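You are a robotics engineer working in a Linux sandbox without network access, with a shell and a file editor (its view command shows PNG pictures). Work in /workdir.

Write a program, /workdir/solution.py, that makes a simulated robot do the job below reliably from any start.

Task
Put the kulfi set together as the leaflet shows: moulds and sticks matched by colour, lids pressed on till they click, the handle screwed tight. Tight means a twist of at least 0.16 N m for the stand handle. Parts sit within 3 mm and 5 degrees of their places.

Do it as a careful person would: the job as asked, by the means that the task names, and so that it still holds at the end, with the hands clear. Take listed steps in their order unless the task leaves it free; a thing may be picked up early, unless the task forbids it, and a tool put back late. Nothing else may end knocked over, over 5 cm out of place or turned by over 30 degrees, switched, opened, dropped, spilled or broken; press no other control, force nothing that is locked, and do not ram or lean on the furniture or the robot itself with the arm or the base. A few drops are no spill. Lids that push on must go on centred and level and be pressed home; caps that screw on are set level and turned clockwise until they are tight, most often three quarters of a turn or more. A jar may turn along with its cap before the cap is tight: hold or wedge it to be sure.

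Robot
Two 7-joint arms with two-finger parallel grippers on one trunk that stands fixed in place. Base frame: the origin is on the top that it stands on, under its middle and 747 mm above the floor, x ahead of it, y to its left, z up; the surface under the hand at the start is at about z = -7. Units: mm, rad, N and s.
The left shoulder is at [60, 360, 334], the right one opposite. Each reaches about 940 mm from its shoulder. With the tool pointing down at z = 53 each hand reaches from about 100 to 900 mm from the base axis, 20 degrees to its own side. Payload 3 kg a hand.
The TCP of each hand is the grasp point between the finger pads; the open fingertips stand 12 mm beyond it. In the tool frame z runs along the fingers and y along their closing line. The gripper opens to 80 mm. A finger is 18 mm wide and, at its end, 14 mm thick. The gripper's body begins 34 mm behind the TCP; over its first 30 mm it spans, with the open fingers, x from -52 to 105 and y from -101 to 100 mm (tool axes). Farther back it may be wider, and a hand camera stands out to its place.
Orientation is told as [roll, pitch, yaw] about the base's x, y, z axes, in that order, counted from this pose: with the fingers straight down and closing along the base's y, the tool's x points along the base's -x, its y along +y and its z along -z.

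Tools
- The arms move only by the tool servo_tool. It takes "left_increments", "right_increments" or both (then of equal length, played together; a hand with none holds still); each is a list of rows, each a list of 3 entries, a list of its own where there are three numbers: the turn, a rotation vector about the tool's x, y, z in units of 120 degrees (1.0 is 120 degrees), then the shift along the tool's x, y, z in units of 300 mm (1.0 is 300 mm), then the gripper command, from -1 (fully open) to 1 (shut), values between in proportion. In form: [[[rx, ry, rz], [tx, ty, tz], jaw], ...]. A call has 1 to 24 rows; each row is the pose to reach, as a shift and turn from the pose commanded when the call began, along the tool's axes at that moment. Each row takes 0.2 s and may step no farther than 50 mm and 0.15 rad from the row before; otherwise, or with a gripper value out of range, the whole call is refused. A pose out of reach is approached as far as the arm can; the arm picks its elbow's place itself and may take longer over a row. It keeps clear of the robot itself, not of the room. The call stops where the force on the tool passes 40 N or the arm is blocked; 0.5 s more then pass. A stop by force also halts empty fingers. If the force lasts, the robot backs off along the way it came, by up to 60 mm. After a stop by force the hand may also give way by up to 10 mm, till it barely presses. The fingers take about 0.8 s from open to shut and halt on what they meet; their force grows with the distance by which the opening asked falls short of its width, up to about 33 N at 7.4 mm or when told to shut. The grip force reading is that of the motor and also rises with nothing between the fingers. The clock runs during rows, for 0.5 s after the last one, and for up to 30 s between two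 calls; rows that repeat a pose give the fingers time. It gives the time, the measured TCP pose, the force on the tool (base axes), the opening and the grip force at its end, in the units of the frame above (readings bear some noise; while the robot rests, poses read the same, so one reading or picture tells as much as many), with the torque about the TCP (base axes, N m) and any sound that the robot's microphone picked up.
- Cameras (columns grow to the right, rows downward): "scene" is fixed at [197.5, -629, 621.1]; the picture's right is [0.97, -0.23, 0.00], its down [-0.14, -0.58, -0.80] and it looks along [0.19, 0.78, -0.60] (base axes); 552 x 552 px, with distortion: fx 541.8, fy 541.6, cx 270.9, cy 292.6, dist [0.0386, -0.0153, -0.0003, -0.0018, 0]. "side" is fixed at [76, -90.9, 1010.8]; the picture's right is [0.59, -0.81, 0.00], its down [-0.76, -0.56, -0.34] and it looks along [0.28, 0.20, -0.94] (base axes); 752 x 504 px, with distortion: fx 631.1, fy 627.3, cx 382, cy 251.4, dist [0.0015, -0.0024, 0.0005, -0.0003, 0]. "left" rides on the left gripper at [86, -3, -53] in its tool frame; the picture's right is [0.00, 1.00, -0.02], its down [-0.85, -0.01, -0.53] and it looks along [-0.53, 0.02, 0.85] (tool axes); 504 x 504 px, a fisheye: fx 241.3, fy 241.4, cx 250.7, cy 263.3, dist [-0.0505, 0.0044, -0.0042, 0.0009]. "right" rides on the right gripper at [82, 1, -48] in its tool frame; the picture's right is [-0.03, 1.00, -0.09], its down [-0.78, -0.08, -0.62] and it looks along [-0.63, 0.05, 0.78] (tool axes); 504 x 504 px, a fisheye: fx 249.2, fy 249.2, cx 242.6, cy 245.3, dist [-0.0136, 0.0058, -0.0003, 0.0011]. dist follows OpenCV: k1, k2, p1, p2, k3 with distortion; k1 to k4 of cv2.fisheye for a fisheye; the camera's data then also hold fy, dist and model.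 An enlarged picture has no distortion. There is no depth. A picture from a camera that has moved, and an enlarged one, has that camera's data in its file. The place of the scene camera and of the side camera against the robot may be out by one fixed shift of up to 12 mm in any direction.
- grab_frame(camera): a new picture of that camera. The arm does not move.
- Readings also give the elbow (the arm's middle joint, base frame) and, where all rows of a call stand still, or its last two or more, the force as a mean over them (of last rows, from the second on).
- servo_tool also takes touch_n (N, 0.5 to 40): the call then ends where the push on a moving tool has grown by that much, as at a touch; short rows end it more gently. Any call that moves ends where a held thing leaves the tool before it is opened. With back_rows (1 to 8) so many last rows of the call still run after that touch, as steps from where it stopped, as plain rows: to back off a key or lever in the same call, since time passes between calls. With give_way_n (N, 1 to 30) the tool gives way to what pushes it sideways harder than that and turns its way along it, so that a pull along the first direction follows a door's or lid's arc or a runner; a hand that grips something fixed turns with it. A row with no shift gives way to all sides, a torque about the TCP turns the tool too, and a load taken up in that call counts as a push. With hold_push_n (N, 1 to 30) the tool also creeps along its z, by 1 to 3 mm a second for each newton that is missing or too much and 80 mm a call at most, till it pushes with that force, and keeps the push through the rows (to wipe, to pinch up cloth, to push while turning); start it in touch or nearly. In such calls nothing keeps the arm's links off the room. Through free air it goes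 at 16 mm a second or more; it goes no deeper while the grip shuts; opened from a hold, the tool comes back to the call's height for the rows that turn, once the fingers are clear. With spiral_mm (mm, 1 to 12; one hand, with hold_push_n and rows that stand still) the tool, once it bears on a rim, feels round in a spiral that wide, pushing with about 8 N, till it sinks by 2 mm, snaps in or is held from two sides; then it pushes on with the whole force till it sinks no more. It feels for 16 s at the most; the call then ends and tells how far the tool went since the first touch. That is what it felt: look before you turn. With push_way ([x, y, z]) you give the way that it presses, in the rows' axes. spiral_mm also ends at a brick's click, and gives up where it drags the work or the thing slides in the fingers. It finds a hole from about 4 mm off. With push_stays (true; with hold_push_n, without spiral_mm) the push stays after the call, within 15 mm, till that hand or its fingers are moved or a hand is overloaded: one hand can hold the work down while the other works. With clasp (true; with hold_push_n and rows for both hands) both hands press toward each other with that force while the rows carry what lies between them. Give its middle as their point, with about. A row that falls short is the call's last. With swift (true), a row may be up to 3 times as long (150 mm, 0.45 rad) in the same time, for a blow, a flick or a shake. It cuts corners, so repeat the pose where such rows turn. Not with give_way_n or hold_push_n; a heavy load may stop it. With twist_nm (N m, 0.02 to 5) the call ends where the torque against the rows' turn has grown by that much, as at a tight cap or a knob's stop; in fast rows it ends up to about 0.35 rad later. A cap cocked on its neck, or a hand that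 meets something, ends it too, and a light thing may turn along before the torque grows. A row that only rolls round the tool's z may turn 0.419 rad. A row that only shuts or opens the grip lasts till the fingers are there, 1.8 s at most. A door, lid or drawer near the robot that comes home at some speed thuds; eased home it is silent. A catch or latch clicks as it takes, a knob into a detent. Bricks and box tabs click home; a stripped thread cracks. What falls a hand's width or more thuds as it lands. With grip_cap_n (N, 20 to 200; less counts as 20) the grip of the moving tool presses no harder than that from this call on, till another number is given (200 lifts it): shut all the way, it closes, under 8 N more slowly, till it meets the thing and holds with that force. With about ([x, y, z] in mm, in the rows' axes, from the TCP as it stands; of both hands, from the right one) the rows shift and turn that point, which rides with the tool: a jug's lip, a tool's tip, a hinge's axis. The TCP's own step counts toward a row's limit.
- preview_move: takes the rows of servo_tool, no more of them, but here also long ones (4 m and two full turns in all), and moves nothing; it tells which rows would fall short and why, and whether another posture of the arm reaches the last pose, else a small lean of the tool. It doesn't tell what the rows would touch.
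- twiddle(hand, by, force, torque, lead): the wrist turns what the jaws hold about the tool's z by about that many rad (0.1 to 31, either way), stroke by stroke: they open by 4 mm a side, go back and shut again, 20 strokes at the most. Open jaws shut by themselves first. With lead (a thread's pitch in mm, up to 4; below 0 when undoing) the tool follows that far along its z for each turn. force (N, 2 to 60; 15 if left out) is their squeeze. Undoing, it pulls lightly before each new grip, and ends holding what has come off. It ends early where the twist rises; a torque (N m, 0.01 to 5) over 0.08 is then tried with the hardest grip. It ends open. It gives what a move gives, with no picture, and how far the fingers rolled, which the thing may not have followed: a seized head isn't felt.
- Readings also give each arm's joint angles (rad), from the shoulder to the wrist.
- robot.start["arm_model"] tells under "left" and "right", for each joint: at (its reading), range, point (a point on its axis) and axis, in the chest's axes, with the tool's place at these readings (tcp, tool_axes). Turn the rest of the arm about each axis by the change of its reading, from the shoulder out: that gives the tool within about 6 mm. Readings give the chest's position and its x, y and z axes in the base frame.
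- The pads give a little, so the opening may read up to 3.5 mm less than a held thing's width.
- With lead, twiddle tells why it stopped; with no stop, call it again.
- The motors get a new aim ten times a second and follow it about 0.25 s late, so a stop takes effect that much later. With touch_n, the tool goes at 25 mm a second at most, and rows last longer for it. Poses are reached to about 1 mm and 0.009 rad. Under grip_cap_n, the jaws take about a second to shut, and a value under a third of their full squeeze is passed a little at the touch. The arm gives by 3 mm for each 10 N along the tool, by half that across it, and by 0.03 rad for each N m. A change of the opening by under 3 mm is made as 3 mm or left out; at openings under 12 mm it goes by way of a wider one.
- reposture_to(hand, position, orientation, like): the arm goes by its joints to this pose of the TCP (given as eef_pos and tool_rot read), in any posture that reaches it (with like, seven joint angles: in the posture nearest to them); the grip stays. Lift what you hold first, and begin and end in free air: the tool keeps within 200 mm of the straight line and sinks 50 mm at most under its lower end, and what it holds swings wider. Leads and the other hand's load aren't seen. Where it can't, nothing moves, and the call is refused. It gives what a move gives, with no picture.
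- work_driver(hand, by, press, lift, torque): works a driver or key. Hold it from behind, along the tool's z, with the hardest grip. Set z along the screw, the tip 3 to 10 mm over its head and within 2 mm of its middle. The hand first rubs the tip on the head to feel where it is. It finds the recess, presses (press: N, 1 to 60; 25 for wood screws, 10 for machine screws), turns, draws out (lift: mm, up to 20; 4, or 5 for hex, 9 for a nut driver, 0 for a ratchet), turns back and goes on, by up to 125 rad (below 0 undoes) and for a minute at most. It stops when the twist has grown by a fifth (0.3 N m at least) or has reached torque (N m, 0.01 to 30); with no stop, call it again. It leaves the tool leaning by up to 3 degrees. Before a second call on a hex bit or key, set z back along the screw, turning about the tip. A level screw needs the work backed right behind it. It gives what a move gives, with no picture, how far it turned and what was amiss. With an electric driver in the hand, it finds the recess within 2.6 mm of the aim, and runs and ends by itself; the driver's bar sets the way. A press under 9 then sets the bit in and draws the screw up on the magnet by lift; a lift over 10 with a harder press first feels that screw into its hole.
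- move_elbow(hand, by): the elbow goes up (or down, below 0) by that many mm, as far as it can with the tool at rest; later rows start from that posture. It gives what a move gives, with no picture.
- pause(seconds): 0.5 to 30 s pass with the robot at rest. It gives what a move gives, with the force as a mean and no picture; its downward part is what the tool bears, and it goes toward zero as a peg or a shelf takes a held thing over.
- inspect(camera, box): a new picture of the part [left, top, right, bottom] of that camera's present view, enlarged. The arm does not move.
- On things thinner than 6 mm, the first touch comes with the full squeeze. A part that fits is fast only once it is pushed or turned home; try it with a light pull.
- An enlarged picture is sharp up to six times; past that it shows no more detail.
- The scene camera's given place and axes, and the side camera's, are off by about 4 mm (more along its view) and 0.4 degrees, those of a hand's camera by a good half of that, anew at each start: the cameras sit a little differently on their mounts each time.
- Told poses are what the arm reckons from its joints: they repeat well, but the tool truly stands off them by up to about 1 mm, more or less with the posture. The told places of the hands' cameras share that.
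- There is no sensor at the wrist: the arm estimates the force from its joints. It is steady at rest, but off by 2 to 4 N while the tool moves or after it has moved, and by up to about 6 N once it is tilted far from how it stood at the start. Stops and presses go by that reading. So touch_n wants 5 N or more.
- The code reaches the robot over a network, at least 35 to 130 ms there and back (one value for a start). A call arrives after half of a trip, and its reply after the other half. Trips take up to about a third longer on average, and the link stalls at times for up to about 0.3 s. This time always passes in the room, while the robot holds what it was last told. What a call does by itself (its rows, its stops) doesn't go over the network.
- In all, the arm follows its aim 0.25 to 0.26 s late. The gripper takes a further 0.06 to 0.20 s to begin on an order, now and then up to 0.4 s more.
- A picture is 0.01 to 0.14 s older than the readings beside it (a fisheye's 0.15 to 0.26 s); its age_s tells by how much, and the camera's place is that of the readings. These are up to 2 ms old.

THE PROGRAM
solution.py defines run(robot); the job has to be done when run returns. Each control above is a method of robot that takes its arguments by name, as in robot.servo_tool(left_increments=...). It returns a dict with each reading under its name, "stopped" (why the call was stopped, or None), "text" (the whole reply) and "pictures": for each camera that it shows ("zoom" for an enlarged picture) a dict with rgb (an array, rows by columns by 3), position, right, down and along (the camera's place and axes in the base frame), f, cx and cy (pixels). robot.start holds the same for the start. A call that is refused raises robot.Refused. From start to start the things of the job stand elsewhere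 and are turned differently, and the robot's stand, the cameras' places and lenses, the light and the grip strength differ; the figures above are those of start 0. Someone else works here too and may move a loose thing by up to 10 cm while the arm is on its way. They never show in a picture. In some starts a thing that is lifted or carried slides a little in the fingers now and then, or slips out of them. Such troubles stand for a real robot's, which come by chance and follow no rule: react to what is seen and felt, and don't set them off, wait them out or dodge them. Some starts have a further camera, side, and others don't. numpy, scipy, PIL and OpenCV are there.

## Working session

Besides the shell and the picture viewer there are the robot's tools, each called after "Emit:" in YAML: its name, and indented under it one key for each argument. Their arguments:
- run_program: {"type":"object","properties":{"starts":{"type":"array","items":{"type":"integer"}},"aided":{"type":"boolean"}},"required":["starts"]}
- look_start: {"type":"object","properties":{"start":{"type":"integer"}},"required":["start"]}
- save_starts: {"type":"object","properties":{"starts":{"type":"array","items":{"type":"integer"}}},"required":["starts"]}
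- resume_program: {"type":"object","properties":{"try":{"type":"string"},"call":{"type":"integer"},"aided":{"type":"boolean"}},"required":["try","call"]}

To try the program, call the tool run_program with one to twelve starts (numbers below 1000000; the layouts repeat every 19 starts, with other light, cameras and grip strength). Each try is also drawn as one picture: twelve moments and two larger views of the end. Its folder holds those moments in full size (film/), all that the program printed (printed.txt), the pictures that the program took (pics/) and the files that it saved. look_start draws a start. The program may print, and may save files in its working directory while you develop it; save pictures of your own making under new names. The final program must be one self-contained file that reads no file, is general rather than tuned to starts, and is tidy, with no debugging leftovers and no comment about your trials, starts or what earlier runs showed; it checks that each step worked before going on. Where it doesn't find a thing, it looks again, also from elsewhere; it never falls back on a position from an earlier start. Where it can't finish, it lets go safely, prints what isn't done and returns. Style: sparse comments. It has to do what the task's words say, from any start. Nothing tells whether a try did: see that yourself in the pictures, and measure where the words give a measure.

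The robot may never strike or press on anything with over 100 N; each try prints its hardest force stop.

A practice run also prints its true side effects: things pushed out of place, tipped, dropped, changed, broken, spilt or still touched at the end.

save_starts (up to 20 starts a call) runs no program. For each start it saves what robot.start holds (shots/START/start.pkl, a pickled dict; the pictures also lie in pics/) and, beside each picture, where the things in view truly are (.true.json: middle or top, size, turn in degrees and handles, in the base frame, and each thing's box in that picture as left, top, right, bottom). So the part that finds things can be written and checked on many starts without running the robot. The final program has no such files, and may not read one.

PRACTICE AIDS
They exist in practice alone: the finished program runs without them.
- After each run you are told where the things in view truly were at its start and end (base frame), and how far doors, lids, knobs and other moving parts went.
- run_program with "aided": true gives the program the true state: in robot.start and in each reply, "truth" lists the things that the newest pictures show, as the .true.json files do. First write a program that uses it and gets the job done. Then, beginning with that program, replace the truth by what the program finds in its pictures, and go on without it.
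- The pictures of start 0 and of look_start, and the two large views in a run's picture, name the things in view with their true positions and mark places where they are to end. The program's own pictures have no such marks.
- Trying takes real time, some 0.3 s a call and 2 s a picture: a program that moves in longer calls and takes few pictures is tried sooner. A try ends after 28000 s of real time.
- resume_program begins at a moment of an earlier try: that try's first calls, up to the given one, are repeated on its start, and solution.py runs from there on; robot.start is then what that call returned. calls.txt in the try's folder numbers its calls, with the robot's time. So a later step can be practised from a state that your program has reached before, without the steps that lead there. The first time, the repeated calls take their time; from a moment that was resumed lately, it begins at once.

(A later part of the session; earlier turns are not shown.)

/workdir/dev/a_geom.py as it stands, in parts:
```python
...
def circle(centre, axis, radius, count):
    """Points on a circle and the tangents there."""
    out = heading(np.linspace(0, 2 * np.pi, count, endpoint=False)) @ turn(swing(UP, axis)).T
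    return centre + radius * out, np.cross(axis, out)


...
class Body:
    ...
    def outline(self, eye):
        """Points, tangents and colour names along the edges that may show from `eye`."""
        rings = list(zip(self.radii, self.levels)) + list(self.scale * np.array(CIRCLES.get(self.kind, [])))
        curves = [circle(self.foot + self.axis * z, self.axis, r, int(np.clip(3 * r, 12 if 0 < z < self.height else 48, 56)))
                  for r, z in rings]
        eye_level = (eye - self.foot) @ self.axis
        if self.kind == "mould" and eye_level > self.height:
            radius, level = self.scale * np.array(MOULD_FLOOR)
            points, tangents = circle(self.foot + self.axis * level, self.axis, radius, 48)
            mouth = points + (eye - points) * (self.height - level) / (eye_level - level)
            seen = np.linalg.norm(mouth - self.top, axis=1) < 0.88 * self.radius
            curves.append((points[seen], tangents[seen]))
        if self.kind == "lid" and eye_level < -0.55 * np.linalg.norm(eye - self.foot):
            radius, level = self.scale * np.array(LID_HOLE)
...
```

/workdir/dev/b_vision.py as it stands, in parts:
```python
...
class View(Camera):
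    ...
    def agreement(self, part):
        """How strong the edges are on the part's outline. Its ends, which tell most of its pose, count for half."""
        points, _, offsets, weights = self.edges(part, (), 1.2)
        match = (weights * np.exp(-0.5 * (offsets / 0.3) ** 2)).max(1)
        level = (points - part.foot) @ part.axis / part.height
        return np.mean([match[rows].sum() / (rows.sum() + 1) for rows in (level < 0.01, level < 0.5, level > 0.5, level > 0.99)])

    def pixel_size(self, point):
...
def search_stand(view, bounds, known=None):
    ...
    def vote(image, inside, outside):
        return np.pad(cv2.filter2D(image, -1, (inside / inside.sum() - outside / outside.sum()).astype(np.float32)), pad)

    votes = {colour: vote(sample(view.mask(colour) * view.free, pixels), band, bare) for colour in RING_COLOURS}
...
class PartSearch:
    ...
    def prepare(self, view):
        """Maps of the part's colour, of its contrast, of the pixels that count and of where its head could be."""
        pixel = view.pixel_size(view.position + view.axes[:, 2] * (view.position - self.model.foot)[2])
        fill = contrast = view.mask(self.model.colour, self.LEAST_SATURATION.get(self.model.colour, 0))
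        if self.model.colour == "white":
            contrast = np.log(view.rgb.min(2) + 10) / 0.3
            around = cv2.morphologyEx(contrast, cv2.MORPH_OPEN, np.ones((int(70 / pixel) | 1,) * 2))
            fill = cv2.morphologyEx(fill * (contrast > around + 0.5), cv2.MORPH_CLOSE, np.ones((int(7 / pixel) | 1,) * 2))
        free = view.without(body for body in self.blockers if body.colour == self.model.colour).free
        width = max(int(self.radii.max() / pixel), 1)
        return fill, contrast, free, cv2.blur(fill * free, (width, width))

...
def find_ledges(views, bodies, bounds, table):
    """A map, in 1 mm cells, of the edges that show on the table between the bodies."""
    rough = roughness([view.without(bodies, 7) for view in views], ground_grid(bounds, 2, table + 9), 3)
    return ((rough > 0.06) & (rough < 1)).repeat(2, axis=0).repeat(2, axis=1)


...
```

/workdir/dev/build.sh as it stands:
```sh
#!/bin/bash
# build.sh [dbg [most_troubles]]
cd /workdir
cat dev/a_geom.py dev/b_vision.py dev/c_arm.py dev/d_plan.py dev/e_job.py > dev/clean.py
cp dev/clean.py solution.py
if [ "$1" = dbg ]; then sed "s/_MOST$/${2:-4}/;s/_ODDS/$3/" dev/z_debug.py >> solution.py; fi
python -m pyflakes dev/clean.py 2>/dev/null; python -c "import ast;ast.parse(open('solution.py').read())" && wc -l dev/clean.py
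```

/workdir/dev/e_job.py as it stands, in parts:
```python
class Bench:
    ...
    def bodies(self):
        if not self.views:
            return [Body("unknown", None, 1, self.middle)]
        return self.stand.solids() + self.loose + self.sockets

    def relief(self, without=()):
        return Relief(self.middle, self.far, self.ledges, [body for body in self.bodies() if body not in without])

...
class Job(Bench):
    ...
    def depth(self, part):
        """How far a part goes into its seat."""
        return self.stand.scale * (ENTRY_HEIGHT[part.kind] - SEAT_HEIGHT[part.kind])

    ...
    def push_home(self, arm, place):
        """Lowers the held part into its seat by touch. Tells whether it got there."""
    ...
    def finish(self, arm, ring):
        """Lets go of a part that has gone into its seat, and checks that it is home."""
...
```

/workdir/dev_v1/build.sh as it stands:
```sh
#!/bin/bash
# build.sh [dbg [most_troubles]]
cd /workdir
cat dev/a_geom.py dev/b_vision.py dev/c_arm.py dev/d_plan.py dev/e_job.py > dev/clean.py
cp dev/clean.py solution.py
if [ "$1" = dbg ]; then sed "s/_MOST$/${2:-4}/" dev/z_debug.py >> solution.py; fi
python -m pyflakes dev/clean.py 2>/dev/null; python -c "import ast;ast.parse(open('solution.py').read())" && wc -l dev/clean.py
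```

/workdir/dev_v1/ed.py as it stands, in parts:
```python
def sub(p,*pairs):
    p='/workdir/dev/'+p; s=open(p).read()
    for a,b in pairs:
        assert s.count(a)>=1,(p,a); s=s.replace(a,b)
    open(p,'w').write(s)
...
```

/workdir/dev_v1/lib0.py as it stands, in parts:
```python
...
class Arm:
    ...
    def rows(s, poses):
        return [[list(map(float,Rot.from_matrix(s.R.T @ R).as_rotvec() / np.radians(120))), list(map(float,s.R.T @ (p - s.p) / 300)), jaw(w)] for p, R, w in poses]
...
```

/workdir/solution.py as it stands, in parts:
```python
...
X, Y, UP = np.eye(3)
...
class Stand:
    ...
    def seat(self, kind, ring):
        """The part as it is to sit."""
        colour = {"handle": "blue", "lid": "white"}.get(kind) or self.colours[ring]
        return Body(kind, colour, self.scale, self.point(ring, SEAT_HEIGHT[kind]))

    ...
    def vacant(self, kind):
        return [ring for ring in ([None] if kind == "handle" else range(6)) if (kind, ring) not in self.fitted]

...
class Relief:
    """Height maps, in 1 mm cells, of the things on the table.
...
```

```bash
cd /workdir && cat dev/e_job.py | head -420
```

```text
class Bench:
    """What is known of the table, and the ways to get about on it and to look at it."""

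    def __init__(self, robot):
        self.arms = left, right = Arm(robot, "left"), Arm(robot, "right")
        left.other, right.other = right, left
        self.parked = set()
        self.stand = self.background = None
        self.middle, self.far = np.array([300.0, 0.0, 0.0]), 445.0
        self.loose, self.unsure, self.mistakes, self.sockets, self.views = [], [], [], [], []
        self.ledges = np.zeros(Relief.SHAPE, bool)
        self.secured, self.failures = set(), []

    def bodies(self):
        if not self.views:
            return [Body("unknown", None, 1, self.middle)]
        return self.stand.solids() + self.loose + self.sockets

    def relief(self, without=()):
        return Relief(self.middle, self.far, self.ledges, [body for body in self.bodies() if body not in without])

    def travel(self, arm, place, axes):
        """Takes the hand up and over everything, to the pose or to the lowest safe place above it."""
        relief = self.relief()
        points = np.vstack(arm.surface(80) + ((arm.held.hull(),) if arm.held else ()))
        ceiling = self.middle[2] + relief.CEILING
        place = place + UP * np.clip(relief.headroom(place + points @ axes.T), 0, ceiling - place[2])
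        change = arm.chain.inverse(place[None], axes[None])[0][0] - arm.joints
        joints = arm.joints + np.outer(np.linspace(0, 1, 41), change)
        places, turns = arm.chain.forward(joints)[:2]
        safe = places[:, 2] + np.maximum(relief.headroom(places[:, None] + points @ turns.swapaxes(1, 2)),
                                         30 - relief.wrist_room(arm.chain.wrist_points(joints)))
        pace = max(np.linalg.norm(np.diff(places, axis=0), axis=1).max() / 36,
                   np.linalg.norm(rotvec(turns[1:] @ turns[:-1].swapaxes(1, 2)), axis=1).max() / 0.13)
        first, last = np.clip([arm.place[2], place[2]], safe.max(), ceiling)
        shares = eased(int(1.5 * (40 * pace + abs(last - first) / 100)) + 2)
        places, turns = arm.chain.forward(arm.joints + np.outer(shares, change))[:2]
        places[:, 2] = first + shares * (last - first)
        self.parked.discard(arm)
        arm.follow(arm.line(np.r_[arm.place[:2], first], arm.axes, 30))
        arm.follow(list(zip(places, turns)))
        arm.move(place, axes, 30)

    def park(self, arm):
        if arm not in self.parked:
            self.travel(arm, arm.rest_place, TOOL_DOWN)
            self.parked.add(arm)

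    def bring(self, arm, place, axes):
        self.park(arm.other)
        if arm.twist() > (0.9 if arm.held else 0.6):
            self.travel(arm, np.array([460, 250 * arm.outward, 320.0]), TOOL_DOWN)
            arm.untwist()
        self.travel(arm, np.array(place, float), axes)

    def overview(self, arm):
        if not arm.held and arm.opening < 80:
            arm.set_jaws(80)
        view = arm.look()
        view.mask_hand([arm.carried(view.tool)] if arm.held else [])
        return view

    def bounds(self):
        return (10 if self.background else 110, self.middle[0] + 300), (self.middle[1] - 600, self.middle[1] + 600)

    def spot_stand(self, views):
        """Finds the stand in these pictures. Tells whether it did."""
        moves = freedom([3, 3, 0 if self.stand else 10], [0, 0, 0.04])
        fits = [fit_outline([view], guess, moves) for view in views
                for guess in (search_stand(view, self.bounds(), self.stand), self.stand) if guess]
        fits = [fit for fit in fits if fit[1] > 0.6 and sorted(fit[0].colours) == sorted(2 * RING_COLOURS)]
        if fits:
            best = max(fits, key=QUALITY)[0]
            steps = np.rint(rotvec((self.stand or best).axes @ best.axes.T)[2] * 3 / np.pi) + np.arange(-1, 2)
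            turned = [best.moved(0, UP * step * np.pi / 3, best.foot) for step in steps]
            self.stand = max(turned, key=lambda stand: colour_match(views, stand))
        return bool(fits)

    def find_stand(self):
        self.stand = None
        for ahead, aside in ((420, 200), (480, 300), (380, 140)):
            views = []
            for arm in sorted(self.arms, key=lambda arm: arm.outward * arm.place[1]):
                self.travel(arm, np.array([ahead, arm.outward * aside, 280.0]), tool_axes(0, 0.35))
                views.append(self.overview(arm))
            if self.spot_stand(views):
                return
        raise Trouble("the stand is nowhere to be seen")

    def mark_out(self):
        """Lays the work area and the arms' rest places round the stand."""
        self.middle, self.far = self.stand.foot, self.stand.foot[0] + 145
        for arm, least in zip(self.arms, (350, 470)):
            x, y, _ = arm.chain.shoulder
            aside = arm.outward * max(arm.outward * self.middle[1] + 470, least)
            arm.rest_place = np.array([x + np.sqrt(420 ** 2 - min((aside - y) ** 2, 1.2e5)), aside, 300])

    def vantage_poses(self, arm, point, count):
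        """Tool poses from which the camera sees the point in ways as different as can be."""
        yaw, pitch, distance = (v.ravel() for v in np.meshgrid(np.radians(np.arange(0, 360, 15)),
                                                               [-0.15, 0.2, 0.45], [200, 300]))
        axes = np.array([tool_axes(*angles) for angles in zip(yaw, pitch)])
        places = point - distance[:, None] * (axes @ arm.eye_axes[:, 2]) - axes @ arm.eye
        points = places[:, None] + np.vstack(arm.surface(80)) @ axes.swapaxes(1, 2)
        relief = self.relief()
        places[:, 2] += np.maximum(relief.headroom(points), 0)
        joints, ease = arm.reach(places, axes)
        rows = np.flatnonzero((ease > 0.3) & relief.admits(points) & (points[..., 0].max(1) < relief.far + 100))
        if len(rows) < count:
            return []
        traits = np.c_[axes.reshape(-1, 9), 3 * pitch, distance / 80][rows]
        chosen = [0]
        while len(chosen) < count:
            chosen.append(np.linalg.norm(traits[:, None] - traits[chosen], axis=2).min(1).argmax())
        return [(places[row], axes[row]) for row in sorted(rows[chosen], key=lambda row: joints[row, 6])]

    def calibrate(self):
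        """Measures the stand's place and size, and the errors of the hand cameras' given places."""
        sightings = []
        for arm in self.arms:
            for pose in self.vantage_poses(arm, self.stand.centre, 6):
                with suppress(Trouble):
                    self.bring(arm, *pose)
                rough, _ = fit_outline([arm.look()], self.stand, freedom([6, 6, 8], [0, 0, 0.03]))
                view = arm.zoom(rough)
                stand, quality = fit_outline([view], rough, freedom([2, 2, 3], [0.02] * 3))
                if quality > 0.6:
                    self.stand = rough
                    sightings.append((self.arms.index(arm), view, stand.ring_centres()))
            if sum(camera == self.arms.index(arm) for camera, _, _ in sightings) < 4:
                raise Trouble("the stand's rings can't be made out")
        self.stand, errors, misfit = adjust(self.stand, sightings)
        if misfit > 4:
            raise Trouble("the pictures of the stand don't agree")
        self.middle = np.r_[self.middle[:2], self.stand.foot[2]]
        for arm, error in zip(self.arms, errors):
            arm.eye_error = error

    def wanted(self):
        """How many parts of each kind and colour have to lie about."""
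        counts = Counter((kind, self.stand.seat(kind, ring).colour) for kind in ORDER for ring in self.stand.vacant(kind))
        return counts - Counter((arm.held.kind, arm.held.colour) for arm in self.arms if arm.held)

    def survey(self):
        """Looks over the whole table and finds the stand and the loose parts."""
        views, sure = [], [part for part in self.loose if part not in self.unsure]
        for ahead, offsets in ((70, (390, 240, 90)), (170, (430, 300, 160, 30))):
            for arm in sorted(self.arms, key=lambda arm: arm in self.parked):
                for offset in offsets[::-1] if arm not in self.parked else offsets:
                    place = [max(self.middle[0], 310) + ahead, self.middle[1] + arm.outward * offset, 260]
                    self.bring(arm, place, tool_axes(0, 0.35))
                    views.append(self.overview(arm))
            if self.spot_stand(views) and self.spot_parts(views, sure):
                break
        if self.views is not views:
            raise Trouble("the stand is nowhere to be seen")

    def spot_parts(self, views, sure):
        """Tells whether all parts show. Those that have moved or could not be taken need a closer look."""
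        wanted = self.wanted()
        standing, self.unsure = find_parts(views, wanted, self.stand, self.bounds(), self.mistakes, self.background)
        self.loose = standing + self.unsure
        for part in standing:
            missed = any(np.linalg.norm((failed.place - part.foot)[:2]) < 15 for _, failed in self.failures)
            if missed or (self.background and not any(map(part.resembles, sure))):
                self.unsure.append(part)
            else:
                self.note_socket(part)
        if not self.views:
            self.far = max(self.far, leaflet_foot(views, self.stand) - 5)
        self.views = views
        self.ledges = find_ledges(views, self.bodies(), zip(Relief.CORNER, Relief.CORNER + Relief.SHAPE), self.middle[2])
        if not self.background and len(standing) == sum(wanted.values()):
            self.background = [view.without(self.bodies()) for view in views]
        return len(self.loose) == sum(wanted.values())

    def note_socket(self, part):
        """A stick that stands on the tray does so in a socket."""
        if part.kind == "stick" and part.upright and part.foot[2] < self.middle[2] + 12:
            self.sockets = [socket for socket in self.sockets if np.linalg.norm(socket.foot - part.foot) > 20]
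            self.sockets.append(Body("socket", None, part.scale, part.foot + 25 * (part.axis - UP)))

    def examine(self, guess):
        """Measures from several sides a part that seems to have fallen."""
        arm = min(self.arms, key=lambda arm: (not self.vantage_poses(arm, guess.centre, 3), bool(arm.held),
                                              abs(np.linalg.norm(guess.centre - arm.chain.shoulder) - 560)))
        views = []
        for pose in self.vantage_poses(arm, guess.centre, 3):
            with suppress(Trouble):
                self.bring(arm, *pose)
                self.overview(arm)
                views.append(arm.zoom(guess, 25))
                views[-1].mask_hand([arm.carried(views[-1].tool)] if arm.held else [])
        self.loose.remove(guess)
        self.unsure.remove(guess)
        search = PartSearch(guess.at(self.stand.foot), views if len(views) > 1 else self.views, self.bodies())
        options = search.refined([(0.7, guess), (0.7, guess.at(guess.top, -guess.axis))]
                                 + search.tumbled(guess.centre[:2, None] + [-55, 55]))
        score, part = max(options, key=lambda option: option[0] + 0.05 * option[1].upright)
        if score < 0.65:
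            self.mistakes.append(guess)
            raise Trouble(f"what looked like the {guess} is something else")
        self.book(part)

    def book(self, part):
        """Enters a part that has been measured as home or as loose."""
        ring = self.stand.ring_at(part)
        seat = self.stand.seat(part.kind, ring)
        level = min(part.height, self.stand.scale * ENTRY_HEIGHT["stick"] - (seat.foot - self.stand.foot)[2])
        miss = part.foot + level * (part.axis - UP) - seat.foot
        if (np.hypot(*miss[:2]) < 3.2 and abs(miss[2]) < 2.2 and part.colour == seat.colour
                and ring in self.stand.ready(part.kind)
                and (part.kind in ("mould", "stick") or (part.kind, ring) in self.secured)):
            self.stand.fitted.add((part.kind, ring))
        else:
            self.loose.append(part)

    def locate(self, arm, part, error, lean=0.003):
        """Measures a part from close by."""
        view = arm.zoom(part)
        blockers = [body for body in self.bodies() if not body.resembles(part)]
        blockers += [arm.carried(view.tool)] if arm.held else []
        if abs(part.axis[2]) > 0.98:
            lean = lean if part.upright and part.kind != "stick" else max(lean, 0.02)
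            moves = freedom([error, error, error / 2], [lean, lean, 0])
        else:
            moves = freedom([error, error, 0.4], [0.01, 0.01, 0.04])
        first = fit_outline([view], part, moves, blockers)
        found, quality = max(first, fit_outline([view], first[0], moves / 2, blockers), key=QUALITY)
        if quality < (0.35 if part.kind == "handle" else 0.5):
            raise Trouble(f"the {part} is not where it was")
        return found

    def locate_stand(self, arm, view, error):
        blockers = self.loose + ([arm.carried(view.tool)] if arm.held else [])
        stand, quality = fit_outline([view], self.stand, freedom([error, error, 0], [0, 0, error / 60]), blockers)
        if quality < 0.5:
            raise Trouble("the stand is not where it was")
        self.stand = stand

    def locate_held(self, arm):
        """Measures how the part sits in the fingers. Tells whether it has slid in them."""
        squash = np.clip((arm.width + PAD_GIVE) / arm.grip.width, 0.94, 1) if arm.held.kind == "mould" else 1
        view = arm.zoom(arm.carried(arm.measured))
        part, quality = fit_held(view, arm.carried(view.tool), squash, 1)
        if quality < (0.55 if part.kind == "handle" else 0.66):
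            rough = search_held(arm.zoom(part, 25), arm.carried(view.tool), squash)
            again = fit_held(arm.zoom(rough), rough, squash, 1.5)
            if again[1] > max(quality + 0.05, 0.42):
                part, quality = again
        if quality < 0.36 or not between_pads(view, part, squash):
            return False
        arm.attach(part, view.tool)
        lean = np.arctan2(arm.held.axis[0], -arm.held.axis[2])
        planned = arm.held.at(arm.grip.foot, UP @ tool_axes(0, arm.grip.lean))
        slid = np.linalg.norm((arm.held.top - planned.top)[::2]) > 3 or np.cos(lean - arm.grip.lean) < np.cos(0.07)
        if slid:
            arm.grip = arm.grip._replace(foot=tuple(arm.held.foot * [1, 0, 1]), lean=lean)
        return slid


class Job(Bench):
    """The steps of the assembly."""

    MOST_TROUBLES, MOST_REPEATS, MOST_STEPS = 30, 5, 130
    CRAMPED = 250
    HOVER = {"handle": 25, "mould": 25, "lid": 38, "stick": 14}

    def __init__(self, robot):
        super().__init__(robot)
        self.attempt = []
        self.steps = iter(range(self.MOST_STEPS))

    def planner(self, without=()):
        return Planner(self.arms, self.relief(without), self.failures)

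    def free_spots(self, part):
        """Flat places, the roomiest and handiest first, where the part can be set down."""
        _, y, z = self.middle
        grid = ground_grid(((150, self.far), (y - 420, y + 420)), 2, z)
        spots = grid[roughness(self.views, grid, part.radii[0] + 13) < 0.035]
        spots = spots[(spots[:, 0] > 190) & (spots[:, 0] < self.far - 40) & (np.abs(spots[:, 1] - y) < 380)]
        room = np.min([np.linalg.norm(spots[:, None, :2] - body.hull()[:, :2], axis=2).min(1) - 50 * (not body.upright)
                       for body in self.bodies() if body is not part], axis=0)
        room[np.linalg.norm((spots - self.stand.foot)[:, :2], axis=1) < self.stand.radius] = 0
        merit = np.where(room > part.radius + 8, np.minimum(room, 100) + np.minimum(spots[:, 0], 250) / 2, -np.inf)
        for arm in self.arms:
            merit += np.interp(np.linalg.norm((spots - arm.chain.shoulder)[:, :2], axis=1),
                               [180, 340, 680, 800], [-150, 0, 0, -30])
        chosen = []
        while len(chosen) < 16 and np.isfinite(merit).any():
            chosen.append(spots[merit.argmax()] + UP * TRAY_FLOOR / 2)
            apart = np.linalg.norm(spots - chosen[-1], axis=1)
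            merit -= np.where(apart < 45, np.inf, np.maximum(200 - apart, 0) / 5)
        return chosen

    def goal_sets(self, planner, part):
        """Ever wider choices of where to bring the part: its seats, places to stand it, places to lay it."""
        seats = (self.stand.seat(part.kind, ring) for ring in self.stand.ready(part.kind))
        goals = {seat: 0.0 for seat in seats if seat.colour == part.colour
                 and not any(other.covers(seat) for other in self.loose if other is not part)}
        yield goals
        spots = feet = self.free_spots(part)
        if part.kind == "stick":
            feet = [socket.foot for socket in self.sockets if not any(map(part.at(socket.foot).resembles, self.loose))]
        goals = planner.extended(goals, [part.at(foot) for foot in feet])
        yield goals
        bearings = [] if part.kind == "lid" else np.radians(np.arange(0, 360, 45))
        yield planner.extended(goals, [part.laid(spot, bearing) for spot in spots[:6] for bearing in bearings])

    def best_transfer(self, planner, parts):
        """The easiest transfer of one of the parts, by way of stopovers where no arm can do it in one go."""
        choices = {part: self.goal_sets(planner, part) for part in parts if planner.pick_ups(part)}
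        for good_enough in (7, 18, np.inf):
            best = min((planner.transfer(part, next(goals)) for part, goals in choices.items()),
                       key=COST, default=NO_TRANSFER)
            if best.cost < good_enough:
                break
        return best

    def best_shove(self, planner, part):
        """The shove or drag after which the part is easiest to take, or else nearest to a roomy place."""
        later = self.planner(without=[part])
        *_, goals = self.goal_sets(later, part)
        spots, best = self.free_spots(part)[:6], NO_TRANSFER
        for shove in sorted([*planner.shoves(part), *planner.drags(part)], key=COST):
            if shove.cost + 5 >= best.cost:
                break
            front = part.centre + unit(shove.stroke) * ((part.hull() - part.centre) @ unit(shove.stroke)).max()
            track = np.linspace(front, front + shove.stroke, int(np.linalg.norm(shove.stroke) / 2))[4:-4] * [1, 1, 0]
            rim = roughness(self.views, track[:, None] + [self.middle[2] * UP] * 3, 1).max() > 0.06
            remoteness = min((np.linalg.norm(shove.part.centre - spot) for spot in spots), default=0)
            cost = shove.cost + 40 * rim + min(later.transfer(shove.part, goals).cost, 30 + remoteness / 5)
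            if cost < best.cost:
                best = shove._replace(cost=cost)
        return best

    def best_removal(self, planner, part):
        """The easiest pick-up among the fewest neighbours that have to go for the fingers to get at the part."""
        near = sorted((other for other in self.loose if other is not part),
                      key=lambda other: np.linalg.norm(other.hull()[:, None] - part.hull(), axis=2).min())
        for count in range(1, 5):
            later = self.planner(without=near[:count])
            if (any(plan.cost < 6 for plan in later.pick_ups(part))
                    or any(plan.start.cost < 2.5 for plan in later.drags(part))):
                plan = min((plan for other in near[:count] for plan in planner.pick_ups(other)),
                           key=COST, default=NO_TRANSFER)
                effort = sum(7 if other.kind == "stick" else 3 for other in near[:count])
                return Removal(plan.cost + 22 + effort, *plan[1:])
        return NO_TRANSFER

    def elbow_room(self, places):
        return np.min([np.linalg.norm((places - arm.chain.shoulder)[..., :2], axis=-1) for arm in self.arms], axis=0)

    def stand_shifts(self):
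        """Straight ways, each well apart from the others, along which the stand can go to a free place."""
        foot, radius = self.stand.foot, self.stand.radius
        relief = Relief(self.middle, self.far, self.ledges, self.loose + self.sockets)
        free = cv2.circle(1 - self.ledges.astype(np.uint8), np.rint(foot[:2] - relief.CORNER)[::-1].astype(int).tolist(),
                          int(radius + 20), 1, -1)
        free[relief.layer(0, 0).reshape(free.shape) > foot[2]] = 0
        room = cv2.distanceTransform(free, cv2.DIST_L2, 5).ravel()
        shifts = ground_grid([(-130, 131)] * 2, 5, 0).reshape(-1, 3)
        along = room[relief.cells(np.linspace(foot, foot + shifts, 14))]
        handy = self.elbow_room(foot + shifts)
        astray = np.linalg.norm(foot + shifts - self.middle, axis=1)
        merit = np.minimum(handy, 330) / 3 + np.minimum(along[-1] - radius, 30) - np.clip(astray, 20, 60)
        merit[(along.min(0) < min(radius + 3, along[0, 0] - 1)) | (along[-1] < radius + 5) | (handy < self.CRAMPED + 10)
              | (foot[0] + shifts[:, 0] + radius > self.far - 25)] = 0
        chosen = [0 * UP]
        while True:
            merit[np.linalg.norm(shifts - chosen[-1], axis=1) < 40] = 0
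            if len(chosen) > 4 or not merit.any():
                return chosen[1:]
            chosen.append(shifts[merit.argmax()])

    def best_relocation(self, planner, parts):
        """The move of the stand after which one of the parts is easiest to bring home."""
        best = NO_TRANSFER
        for shift in self.stand_shifts():
            plan = planner.relocation("post" if self.stand.vacant("handle") else "handle", shift)
            if plan.cost < best.cost:
                later = copy.copy(self)
                later.stand = self.stand.moved(shift, 0 * UP, self.stand.foot)
                cost = plan.cost + 15 + later.best_transfer(later.planner(), parts).cost
                best = min(best, plan._replace(cost=cost), key=COST)
        return best

    def choose(self, kind):
        """What to do next. Fallen parts come first, because the stand is more in the way the fuller it is."""
        planner = self.planner()
        parts = [part for part in self.loose if part.kind == kind]
        if not parts:
            raise Trouble(f"no further {kind} is to be seen")
        if self.elbow_room(self.stand.foot) < self.CRAMPED:
            best = self.best_relocation(planner, parts)
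            if best.cost < 45:
                return best
        best = self.best_transfer(planner, [part for part in parts if not part.upright])
        if best.cost > 24 or best.start.cost > 6:
            best = min(best, self.best_transfer(planner, [part for part in parts if part.upright]), key=COST)
        if best.cost > 24:
            best = min(best, self.best_relocation(planner, parts), *(self.best_shove(planner, part) for part in parts),
                       *(self.best_removal(planner, part) for part in parts if not planner.pick_ups(part)), key=COST)
        if best.cost == np.inf:
            raise Trouble(f"no {kind} can be reached")
        return best

    def fetch(self, plan):
        arm, grip, part = plan.arm, plan.grip, plan.part
        self.attempt = [(arm, plan.start)]
        self.bring(arm, plan.start.place, plan.start.axes)
        arm.set_jaws(grip.width + GRASP_PLAY)
        arm.clicked = False

        def aim():
            rotation = turn(swing(plan.part.axis, part.axis))
            place = part.foot + rotation @ (plan.start.place - plan.part.foot)
            arm.move(np.r_[place[:2], arm.place[2]], rotation @ plan.start.axes)
            return place
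```

```bash
cd /workdir && cp -r dev dev_bak10 2>/dev/null; cat dev/ed.py; cat > /tmp/w.py <<'EOF'
import sys; sys.path.insert(0,'/workdir/dev')
from ed import sub
sub('a_geom.py',("""        curves = [circle(self.foot + self.axis * z, self.axis, r, int(np.clip(3 * r, 12 if 0 < z < self.height else 48, 56)))
                  for r, z in rings]
""","""        curves = [circle(self.foot + self.axis * z, self.axis, r,
                         int(np.clip(3 * r, 12 if 0 < z < self.height else 48, 56))) for r, z in rings]
"""))
sub('b_vision.py',("""        return np.mean([match[rows].sum() / (rows.sum() + 1) for rows in (level < 0.01, level < 0.5, level > 0.5, level > 0.99)])
""","""        zones = level < 0.01, level < 0.5, level > 0.5, level > 0.99
        return np.mean([match[zone].sum() / (zone.sum() + 1) for zone in zones])
"""),("""        return np.pad(cv2.filter2D(image, -1, (inside / inside.sum() - outside / outside.sum()).astype(np.float32)), pad)
""","""        kernel = (inside / inside.sum() - outside / outside.sum()).astype(np.float32)
        return np.pad(cv2.filter2D(image, -1, kernel), pad)
"""),("""            fill = cv2.morphologyEx(fill * (contrast > around + 0.5), cv2.MORPH_CLOSE, np.ones((int(7 / pixel) | 1,) * 2))
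""","""            fill = cv2.morphologyEx(fill * (contrast > around + 0.5), cv2.MORPH_CLOSE,
                                    np.ones((int(7 / pixel) | 1,) * 2))
"""))
EOF
python /tmp/w.py; sed -n 240,254p dev/b_vision.py; sed -n 404,436p dev/b_vision.py; sed -n 140,155p dev/c_arm.py; sed -n 420,700p dev/e_job.py
```

```text
def sub(p,*pairs):
    p='/workdir/dev/'+p; s=open(p).read()
    for a,b in pairs:
        assert s.count(a)>=1,(p,a); s=s.replace(a,b)
    open(p,'w').write(s)
def func(p,name,text,indent=4):
    """replace a def (method if indent=4) by text"""
    import re
    p='/workdir/dev/'+p; s=open(p).read()
    m=list(re.finditer(r'^'+' '*indent+r'def '+name+r'\(.*\n(?:(?:'+' '*(indent+1)+r'.*)?\n)*',s,re.M)); assert len(m)==1,(name,len(m)); m=m[0]
    old=m.group(0); tail=old[len(old.rstrip('\n')):]
    open(p,'w').write(s[:m.start()]+(text.strip('\n')+tail if text else '')+s[m.end():])
def search_stand(view, bounds, known=None):
    """The likeliest place in one picture of the six coloured rings, or of the lids that cover them."""
    step, pad = 2.5, 32
    table, scale = (known.foot[2], known.scale) if known else (-5.0, 1.04)
    grid = ground_grid(bounds, step, table + scale * PLATE_HEIGHT)
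    pixels = view.project(grid)
    radius = step * np.hypot(*np.mgrid[-14:15, -14:15]) / scale
    band, around = (radius > RING_INNER - 1) & (radius < RING_OUTER + 1), (radius > 29) & (radius < 33)
    bare = around if known and known.fitted else around | (radius < 13)

    def vote(image, inside, outside):
        kernel = (inside / inside.sum() - outside / outside.sum()).astype(np.float32)
        return np.pad(cv2.filter2D(image, -1, kernel), pad)

    votes = {colour: vote(sample(view.mask(colour) * view.free, pixels), band, bare) for colour in RING_COLOURS}
                found.append((scores[row].max(), part))
        return found[:8]

    def refined(self, options):
        """The options with their outlines fitted, scored also by that fit."""
        fits = [fit_outline(self.views, part, freedom([2.5] * 3, [0.07] * 3), self.blockers) for _, part in options]
        return [((max(score, *self.score((part.foot + self.middle * part.axis)[None], part.axis[None])) + quality) / 2, part)
                for (score, _), (part, quality) in zip(options, fits)]


def find_parts(views, wanted, stand, bounds, mistakes, background):
    """The loose parts, the clearest first, so that the rest is searched for behind them.

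    Gives those that stand on a tray and those that seem to have fallen.
    """
    missing, standing, fallen = Counter(wanted), [], []
    for plain, least in ((True, 0.85), (False, 0.6)):
        for kind, colour in +missing:
            model = Body(kind, colour, stand.scale, stand.foot)
            search = PartSearch(model, views, stand.solids() + standing + fallen, background)
            upright = [(score, part) for score, part in search.standing(bounds)
                       if np.linalg.norm(part.foot - stand.foot) > stand.radius]
            options = [(score, part, standing) for score, part in (upright if plain else search.refined(upright))]
            if not plain:
                seats = [(0.7, model.at(stand.point(ring, SEAT_HEIGHT[kind] + lift)))
                         for ring in stand.ready(kind) for lift in (0, 8)]
                options += [(score - 0.1, part, fallen)
                            for score, part in search.refined(search.tumbled(bounds, upright) + seats)]
            options = [(score - 0.15 * sum(map(part.resembles, mistakes)), part, group) for score, part, group in options]
            for score, part, group in sorted(options, key=lambda option: -option[0]):
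                if score >= least and missing[kind, colour] and not any(map(part.overlaps, standing + fallen)):
                    group.append(part)
                    missing[kind, colour] -= 1
        """Moves through free air and checks that the hand arrived. If not, it backs away along its path."""
        path = [(self.place, self.axes)] + poses
        for first in range(0, len(poses), 22):
            self.send(poses[first:first + 22])
            why = self.reply["stopped"]
            shift, spin = self.measured[0] - self.place, rotvec(self.measured[1] @ self.axes.T)
            if why or np.linalg.norm(shift) > 8 or np.linalg.norm(spin) > 0.06:
                self.place, self.axes = self.measured
                gaps = [np.linalg.norm(place - self.place) + 100 * np.linalg.norm(axes - self.axes) for place, axes in path]
                back = max([row for row in range(np.argmin(gaps)) if gaps[row] > 60], default=0)
                self.send(self.line(*path[back])[:22])
                raise Trouble(f"the {self.side} arm did not get there ({why or 'out of reach'})")
            self.place, self.axes = self.place + 0.4 * shift, turn(0.3 * spin) @ self.axes

    def move(self, place, axes=None, step=40.0):
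        self.follow(self.line(place, self.axes if axes is None else axes, step))
            return place

        arm.look()
        part = self.locate(arm, part, 4)
        hover = np.r_[aim()[:2], part.hull()[:, 2].max() + FINGERTIP + 18]
        if not arm.sink(hover):
            raise Trouble(f"the hand met something above the {part}")
        arm.settle()
        part = self.locate(arm, part, 2)
        place = aim()
        if arm.feel(place - 3 * grip.lands * UP, 6 if grip.lands else 8, gentle=9 if grip.lands else 4):
            if arm.place[2] > place[2] + 4:
                self.attempt.append((None, plan.start))
                raise Trouble(f"the hand met something beside the {part}")
            arm.move(arm.place + 0.6 * UP)
        arm.set_jaws(0)
        if not -6 < arm.width - grip.width < 3:
            arm.set_jaws(grip.width + GRASP_PLAY)
            raise Trouble(f"the fingers missed the {part}")
        self.loose.remove(plan.part)
        self.note_socket(part)
        arm.grip = grip
        arm.attach(part, arm.measured)
        arm.held = arm.held.at(arm.held.foot * [1, 0, 1], unit(arm.held.axis * [1, 0, 1]))
        ring = self.stand.ring_at(part)
        rest = self.stand.seat(part.kind, ring).foot - part.foot
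        if part.kind in ("handle", "lid") and grip.final and np.hypot(*rest[:2]) < 4 and -rest[2] < self.depth(part) - 3:
            if self.push_home(arm, arm.place + rest * UP):
                return self.finish(arm, ring)
        self.lift(arm, part)

    def lift(self, arm, part):
        """Raises a part, having drawn it out from under whatever it could catch on."""
        hull = part.hull(48)
        for body in self.bodies():
            away = min((hull - body.centre) * [1, 1, 0], key=np.linalg.norm)
            missing = body.radius + 3 - np.linalg.norm(away)
            if missing > 0 and body.upright and body.top[2] > hull[:, 2].max() + 5:
                arm.feel(arm.place + min(missing + 1, 15) * unit(away) + UP)
        arm.move(arm.place + 40 * (part.axis if part.upright else UP), step=12)

    def remove(self, plan):
        self.fetch(plan)
        if plan.arm.held:
            self.put_aside(plan.arm)

    def rearrange(self, plan):
        """Moves something along the table, and looks where it has got to."""
        arm = plan.arm
        self.failures.append((arm, plan.start))
        self.bring(arm, plan.start.place, plan.start.axes)
        {Shove: self.shove, Drag: self.drag, Relocation: self.carry_stand}[type(plan)](arm, plan)
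        arm.move(arm.place + 50 * UP, step=15)
        self.survey()

    def shove(self, arm, plan):
        arm.set_jaws(0)
        if arm.feel(plan.start.place, 6, gentle=9):
            if arm.place[2] > plan.start.place[2] + 6:
                raise Trouble(f"the hand met something beside the {plan.part}")
            arm.move(arm.place + 1.5 * UP)
        arm.feel(arm.place + plan.stroke, 6)
        arm.move(arm.place - 3 * unit(plan.stroke))

    def drag(self, arm, plan):
        """The fingers feel for the lid again after each short pull, because one that leans sinks under them."""
        arm.set_jaws(0)
        lowest = plan.part.hull()[:, 2].min() + FINGERTIP + 3
        if not arm.sink(plan.start.place + 40 * UP):
            raise Trouble(f"the hand met something above the {plan.part}")
        for pull in (5, 5, 5, np.linalg.norm(plan.stroke) - 15):
            arm.feel(np.r_[arm.place[:2], min(lowest, arm.place[2] - 1)], 6, gentle=35)
            arm.feel(arm.place + pull * unit(plan.stroke) - UP, 9)

    def carry_stand(self, arm, plan):
        """Carries the stand, just clear of the table, to another place."""
        width = side_grip(plan.part, 0, 0.0).width
        arm.set_jaws(width + GRASP_PLAY)
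        self.locate_stand(arm, arm.look(), 4)
        place = plan.start.place + (self.stand.foot - plan.part.foot) * [1, 1, 0]
        arm.move(np.r_[place[:2], arm.place[2]])
        if arm.feel(place, gentle=4) and arm.place[2] > place[2] + 4:
            raise Trouble("the hand met something above the stand")
        arm.set_jaws(0)
        if abs(arm.width - width) < 5:
            arm.move(arm.place + 6 * UP, step=3)
            arm.feel(arm.place + plan.stroke, 10)
            arm.feel(arm.place - 7 * UP, 12, gentle=7)
        arm.set_jaws(width + GRASP_PLAY)

    def hand_over(self, giver):
        """Passes a lid that was taken upside down to the other hand, which takes it the right way up."""
        taker = giver.other
        if taker.held:
            self.put_aside(taker)
        self.bring(giver, *easier_pose(giver, giver.held.at([400, 0, self.middle[2] + 320], taker.outward * Y), 0))
        giver.settle()
        self.locate_held(giver)
        lid = giver.carried(giver.measured)
        taker.grip = side_grip(lid, 0, 0.0)
        place, axes = easier_pose(taker, lid, np.pi / 2)
        self.travel(taker, place + 120 * lid.axis, axes)
        taker.set_jaws(taker.grip.width + 2 * GRASP_PLAY)
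        taker.move(place + 50 * lid.axis, step=15)
        taker.feel(place, 10)
        if np.linalg.norm(taker.measured[0] - place) < 5:
            taker.set_jaws(0)
        if abs(taker.width - taker.grip.width) < 4:
            giver.held = None
            taker.attach(lid, taker.measured)
        (giver if taker.held else taker).set_jaws(taker.grip.width + 2 * GRASP_PLAY)
        taker.move(place + 120 * lid.axis, step=15)
        if not taker.held:
            raise Trouble(f"the {lid} could not be handed over")

    def deliver(self, arm):
        if arm.held.kind == "lid" and np.cos(arm.grip.lean) < 0:
            return self.hand_over(arm)
        planner = self.planner()
        for goals, good_enough in zip(self.goal_sets(planner, arm.held), (4, 14, np.inf)):
            cost, goal, end = planner.delivery(arm, goals)
            if cost < good_enough:
                break
        else:
            self.put_aside(arm)
            raise Trouble("a part had to be put aside for a new grip")
        self.attempt = [(arm, end)]
        self.bring(arm, end.place, end.axes)
        view = arm.look()
        if self.locate_held(arm):
            return
        if goals[goal]:
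            self.set_down(arm, goal)
        else:
            ring = self.stand.ring_at(goal)
            with suppress(Trouble):
                self.locate_stand(arm, view, 4)
            self.fit_in(arm, ring)

    def align(self, arm, goal):
        """Brings the held part in line above `goal`. Gives the tool's place once the part is down there."""
        axes = turn(swing(arm.carried().axis, goal.axis)) @ arm.axes
        place = goal.foot - axes @ arm.held.foot
        arm.move(place + UP * (arm.carried().foot - goal.foot)[2], axes, 10)
        return place

    def release(self, arm):
        part, arm.held = arm.carried(arm.measured), None
        self.loose.append(part)
        arm.set_jaws(arm.grip.width + RELEASE_PLAY)
        arm.move(np.r_[arm.place[:2], part.hull()[:, 2].max() + FINGERTIP + 25], step=15)
        return self.loose.pop()

    def set_down(self, arm, spot):
        if not arm.sink(self.align(arm, spot) + (45 if spot.kind == "stick" else 25) * UP):
            raise Trouble(f"something is in the way of the {spot}")
        arm.settle()
        self.locate_held(arm)
        touched = arm.feel(self.align(arm, spot) - 8 * UP, 6, gentle=18)
        points = np.vstack([arm.held.hull(), arm.surface(arm.grip.width)[0]])
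        if not touched or (arm.place + points @ arm.axes.T)[:, 2].min() > self.middle[2] + TRAY_FLOOR + 5:
            raise Trouble(f"the {spot} found no flat place")
        arm.move(arm.place + 0.3 * UP)
        self.loose.append(spot.at(self.release(arm).foot, spot.axis))

    def depth(self, part):
        """How far a part goes into its seat."""
        return self.stand.scale * (ENTRY_HEIGHT[part.kind] - SEAT_HEIGHT[part.kind])

    def target(self, arm, kind, ring):
        """The seat of the held part, measured on what it goes into."""
        if kind not in HOSTS:
            self.locate_stand(arm, arm.zoom(self.stand), 1.5)
            return self.stand.seat(kind, ring)
        seat, host = self.stand.seat(kind, ring), self.stand.seat(HOSTS[kind], ring)
        return seat.at(seat.foot + (self.locate(arm, host, 1.5).top - host.top) * [1, 1, 0])

    def fit_in(self, arm, ring):
        seat = self.stand.seat(arm.held.kind, ring)
        hover = self.align(arm, seat) + UP * (self.depth(seat) + self.HOVER[seat.kind])
        if not arm.sink(hover):
            raise Trouble(f"something is in the way of the {seat}")
        for _ in range(3):
            arm.settle()
            if self.locate_held(arm):
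                return
            if self.push_home(arm, self.align(arm, self.target(arm, seat.kind, ring))):
                return self.finish(arm, ring)
            arm.move(np.r_[arm.place[:2], hover[2]], step=15)
        raise Trouble(f"the {seat} does not go in")

    def push_home(self, arm, place):
        """Lowers the held part into its seat by touch. Tells whether it got there."""
        kind, depth = arm.held.kind, self.depth(arm.held)
        if not arm.feel(place - 7 * UP, 6, gentle=min(depth, 6) + 13):
            return False
        short = arm.place[2] - place[2]
        if kind == "handle":
            return short < depth - 3
        if kind == "lid":
            for force in (24, 31, 36):
                if arm.clicked or short > depth - 1:
                    break
                arm.feel(arm.place - 19 * UP, force, gentle=19)
            return arm.clicked or arm.place[2] - place[2] < 0.8
        if kind == "stick" and short < depth - 8:
            arm.feel(place - 10 * UP, 14, gentle=19)
            return arm.place[2] - place[2] < 2.5
        return short < 1.6

    def finish(self, arm, ring):
        """Lets go of a part that has gone into its seat, and checks that it is home."""
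        kind = arm.held.kind
        if kind == "handle":
            self.screw_tight(arm)
        else:
            self.secured.add((kind, ring))
            self.release(arm)
        self.loose.append(self.stand.seat(kind, ring))
        self.locate_stand(arm, arm.look(), 4)
        part = self.locate(arm, self.stand.seat(kind, ring), 2, lean=0.03)
        self.loose.pop()
        self.book(part)

    def screw_tight(self, arm):
        upright = turn(swing(arm.axes[:, 2], -UP)) @ arm.axes
        knob = arm.carried().foot[2] + GRIP_SITES["handle"][0][0] * self.stand.scale + PAD_MIDDLE
        centred = np.r_[self.stand.foot[:2], knob]
        arm.held = None
        if np.linalg.norm(centred - arm.place) > 2 or arm.axes[2, 2] > -np.cos(0.03):
            arm.set_jaws(arm.grip.width + GRASP_PLAY)
            arm.move(centred, upright, 10)
        for _ in range(4):
            arm.twiddle(12, TIGHT_TORQUE)
            if arm.reply["stopped"]:
                break
        if "torque asked" in (arm.reply["stopped"] or ""):
            self.secured.add(("handle", None))
        arm.move(arm.place + 45 * UP, step=15)

    def assemble(self):
        self.survey()
        for _ in self.steps:
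            kinds = [kind for kind in ORDER if self.stand.vacant(kind)]
            if not kinds:
                return
            unsure = [part for part in self.unsure if part.kind == kinds[0]]
            loaded = [arm for arm in self.arms if arm.held and arm.held.kind == kinds[0]]
            if unsure:
                self.examine(unsure[0])
            elif loaded:
                self.deliver(loaded[0])
            else:
                plan = self.choose(kinds[0])
                {Transfer: self.fetch, Removal: self.remove}.get(type(plan), self.rearrange)(plan)

    def put_aside(self, arm):
        spots = self.free_spots(arm.held)
        poses = [arm.held.at(spot) for spot in spots if arm.held.kind != "stick"]
        poses += [arm.held.laid(spot, bearing) for spot in spots[:4] for bearing in np.radians(np.arange(0, 360, 60))]
        cost, goal, end = self.planner().delivery(arm, {pose: 1 if pose.upright else 5 for pose in poses})
        if cost < np.inf:
            self.bring(arm, end.place, end.axes)
            self.set_down(arm, goal)
        elif spots:
            spot = spots[arm.reach(spots + 100 * UP, np.tile(TOOL_DOWN, (len(spots), 1, 1)))[1].argmax()]
            self.bring(arm, spot, TOOL_DOWN)
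            arm.feel(spot, 6)
            self.release(arm)

    def leave(self):
        """Empties the hands and takes them clear."""
        for arm in sorted(self.arms, key=lambda arm: arm in self.parked):
            for step in [self.put_aside] * 2 + [self.park] * 2:
                if arm.held or step == self.park:
                    try:
                        step(arm)
                    except Trouble as trouble:
                        print(f"While leaving: {trouble}.")

    def run(self):
```

```bash
cd /workdir && cat > /tmp/w.py <<'EOF'
import sys; sys.path.insert(0,'/workdir/dev')
from ed import sub
sub('b_vision.py',("""        return [((max(score, *self.score((part.foot + self.middle * part.axis)[None], part.axis[None])) + quality) / 2, part)
                for (score, _), (part, quality) in zip(options, fits)]
""","""        scores = [max(score, *self.score((part.foot + self.middle * part.axis)[None], part.axis[None]))
                  for (score, _), (part, _) in zip(options, fits)]
        return [((score + quality) / 2, part) for score, (part, quality) in zip(scores, fits)]
"""),("""            options = [(score - 0.15 * sum(map(part.resembles, mistakes)), part, group) for score, part, group in options]
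""","""            options = [(score - 0.15 * sum(map(part.resembles, mistakes)), part, group)
                       for score, part, group in options]
"""))
sub('c_arm.py',("""                gaps = [np.linalg.norm(place - self.place) + 100 * np.linalg.norm(axes - self.axes) for place, axes in path]
""","""                gaps = [np.linalg.norm(place - self.place) + 100 * np.linalg.norm(axes - self.axes)
                        for place, axes in path]
"""))
sub('e_job.py',("""        counts = Counter((kind, self.stand.seat(kind, ring).colour) for kind in ORDER for ring in self.stand.vacant(kind))
""","""        counts = Counter((kind, self.stand.seat(kind, ring).colour)
                         for kind in ORDER for ring in self.stand.vacant(kind))
"""),("""        self.ledges = find_ledges(views, self.bodies(), zip(Relief.CORNER, Relief.CORNER + Relief.SHAPE), self.middle[2])
""","""        extent = zip(Relief.CORNER, Relief.CORNER + Relief.SHAPE)
        self.ledges = find_ledges(views, self.bodies(), extent, self.middle[2])
"""),("""        if part.kind in ("handle", "lid") and grip.final and np.hypot(*rest[:2]) < 4 and -rest[2] < self.depth(part) - 3:
            if self.push_home(arm, arm.place + rest * UP):
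                return self.finish(arm, ring)
""","""        half_in = np.hypot(*rest[:2]) < 4 and -rest[2] < self.depth(part) - 3
        if part.kind in ("handle", "lid") and grip.final and half_in and self.push_home(arm, arm.place + rest * UP):
            return self.finish(arm, ring)
"""))
EOF
python /tmp/w.py; dev/build.sh; awk 'length>120' solution.py; sed -n '/    def run(self)/,$p' solution.py
```

```text
2010 dev/clean.py
        free = cv2.circle(1 - self.ledges.astype(np.uint8), np.rint(foot[:2] - relief.CORNER)[::-1].astype(int).tolist(),
    def run(self):
        marked, calibrated, troubles = False, False, []
        while len(troubles) < self.MOST_TROUBLES and max(Counter(troubles).values(), default=0) < self.MOST_REPEATS:
            try:
                if not calibrated:
                    self.find_stand()
                    if not marked:
                        self.mark_out()
                    marked = True
                    self.calibrate()
                    calibrated = True
                self.assemble()
                break
            except (Trouble, np.linalg.LinAlgError) as trouble:
                print(f"Looking again: {trouble}.")
                troubles.append((str(trouble), len(self.secured)))
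                self.failures, self.attempt = self.failures + self.attempt, []
        self.leave()
        if not calibrated:
            print("Not done: the stand could not be measured, so no part is fitted.")
            return
        missing = [str(self.stand.seat(kind, ring)) for kind in ORDER for ring in self.stand.vacant(kind)]
        print(f"Not done: {', '.join(missing)}." if missing else "The kulfi set is assembled.")


def run(robot):
    Job(robot).run()
```

```bash
cd /workdir && cat > /tmp/w.py <<'EOF'
import sys; sys.path.insert(0,'/workdir/dev')
from ed import sub
sub('e_job.py',("""        free = cv2.circle(1 - self.ledges.astype(np.uint8), np.rint(foot[:2] - relief.CORNER)[::-1].astype(int).tolist(),
                          int(radius + 20), 1, -1)
""","""        cell = np.rint(foot[:2] - relief.CORNER)[::-1].astype(int).tolist()
        free = cv2.circle(1 - self.ledges.astype(np.uint8), cell, int(radius + 20), 1, -1)
"""))
EOF
python /tmp/w.py; dev/build.sh; awk 'length>120' solution.py; cp solution.py final_v1.py; df -h /workdir | tail -1; free -m
```

```text
2010 dev/clean.py
/dev/vda        252G  9.4G   72G  12% /
               total        used        free      shared  buff/cache   available
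Mem:            3984         376        3623          13         218        3608
Swap:              0           0           0
```

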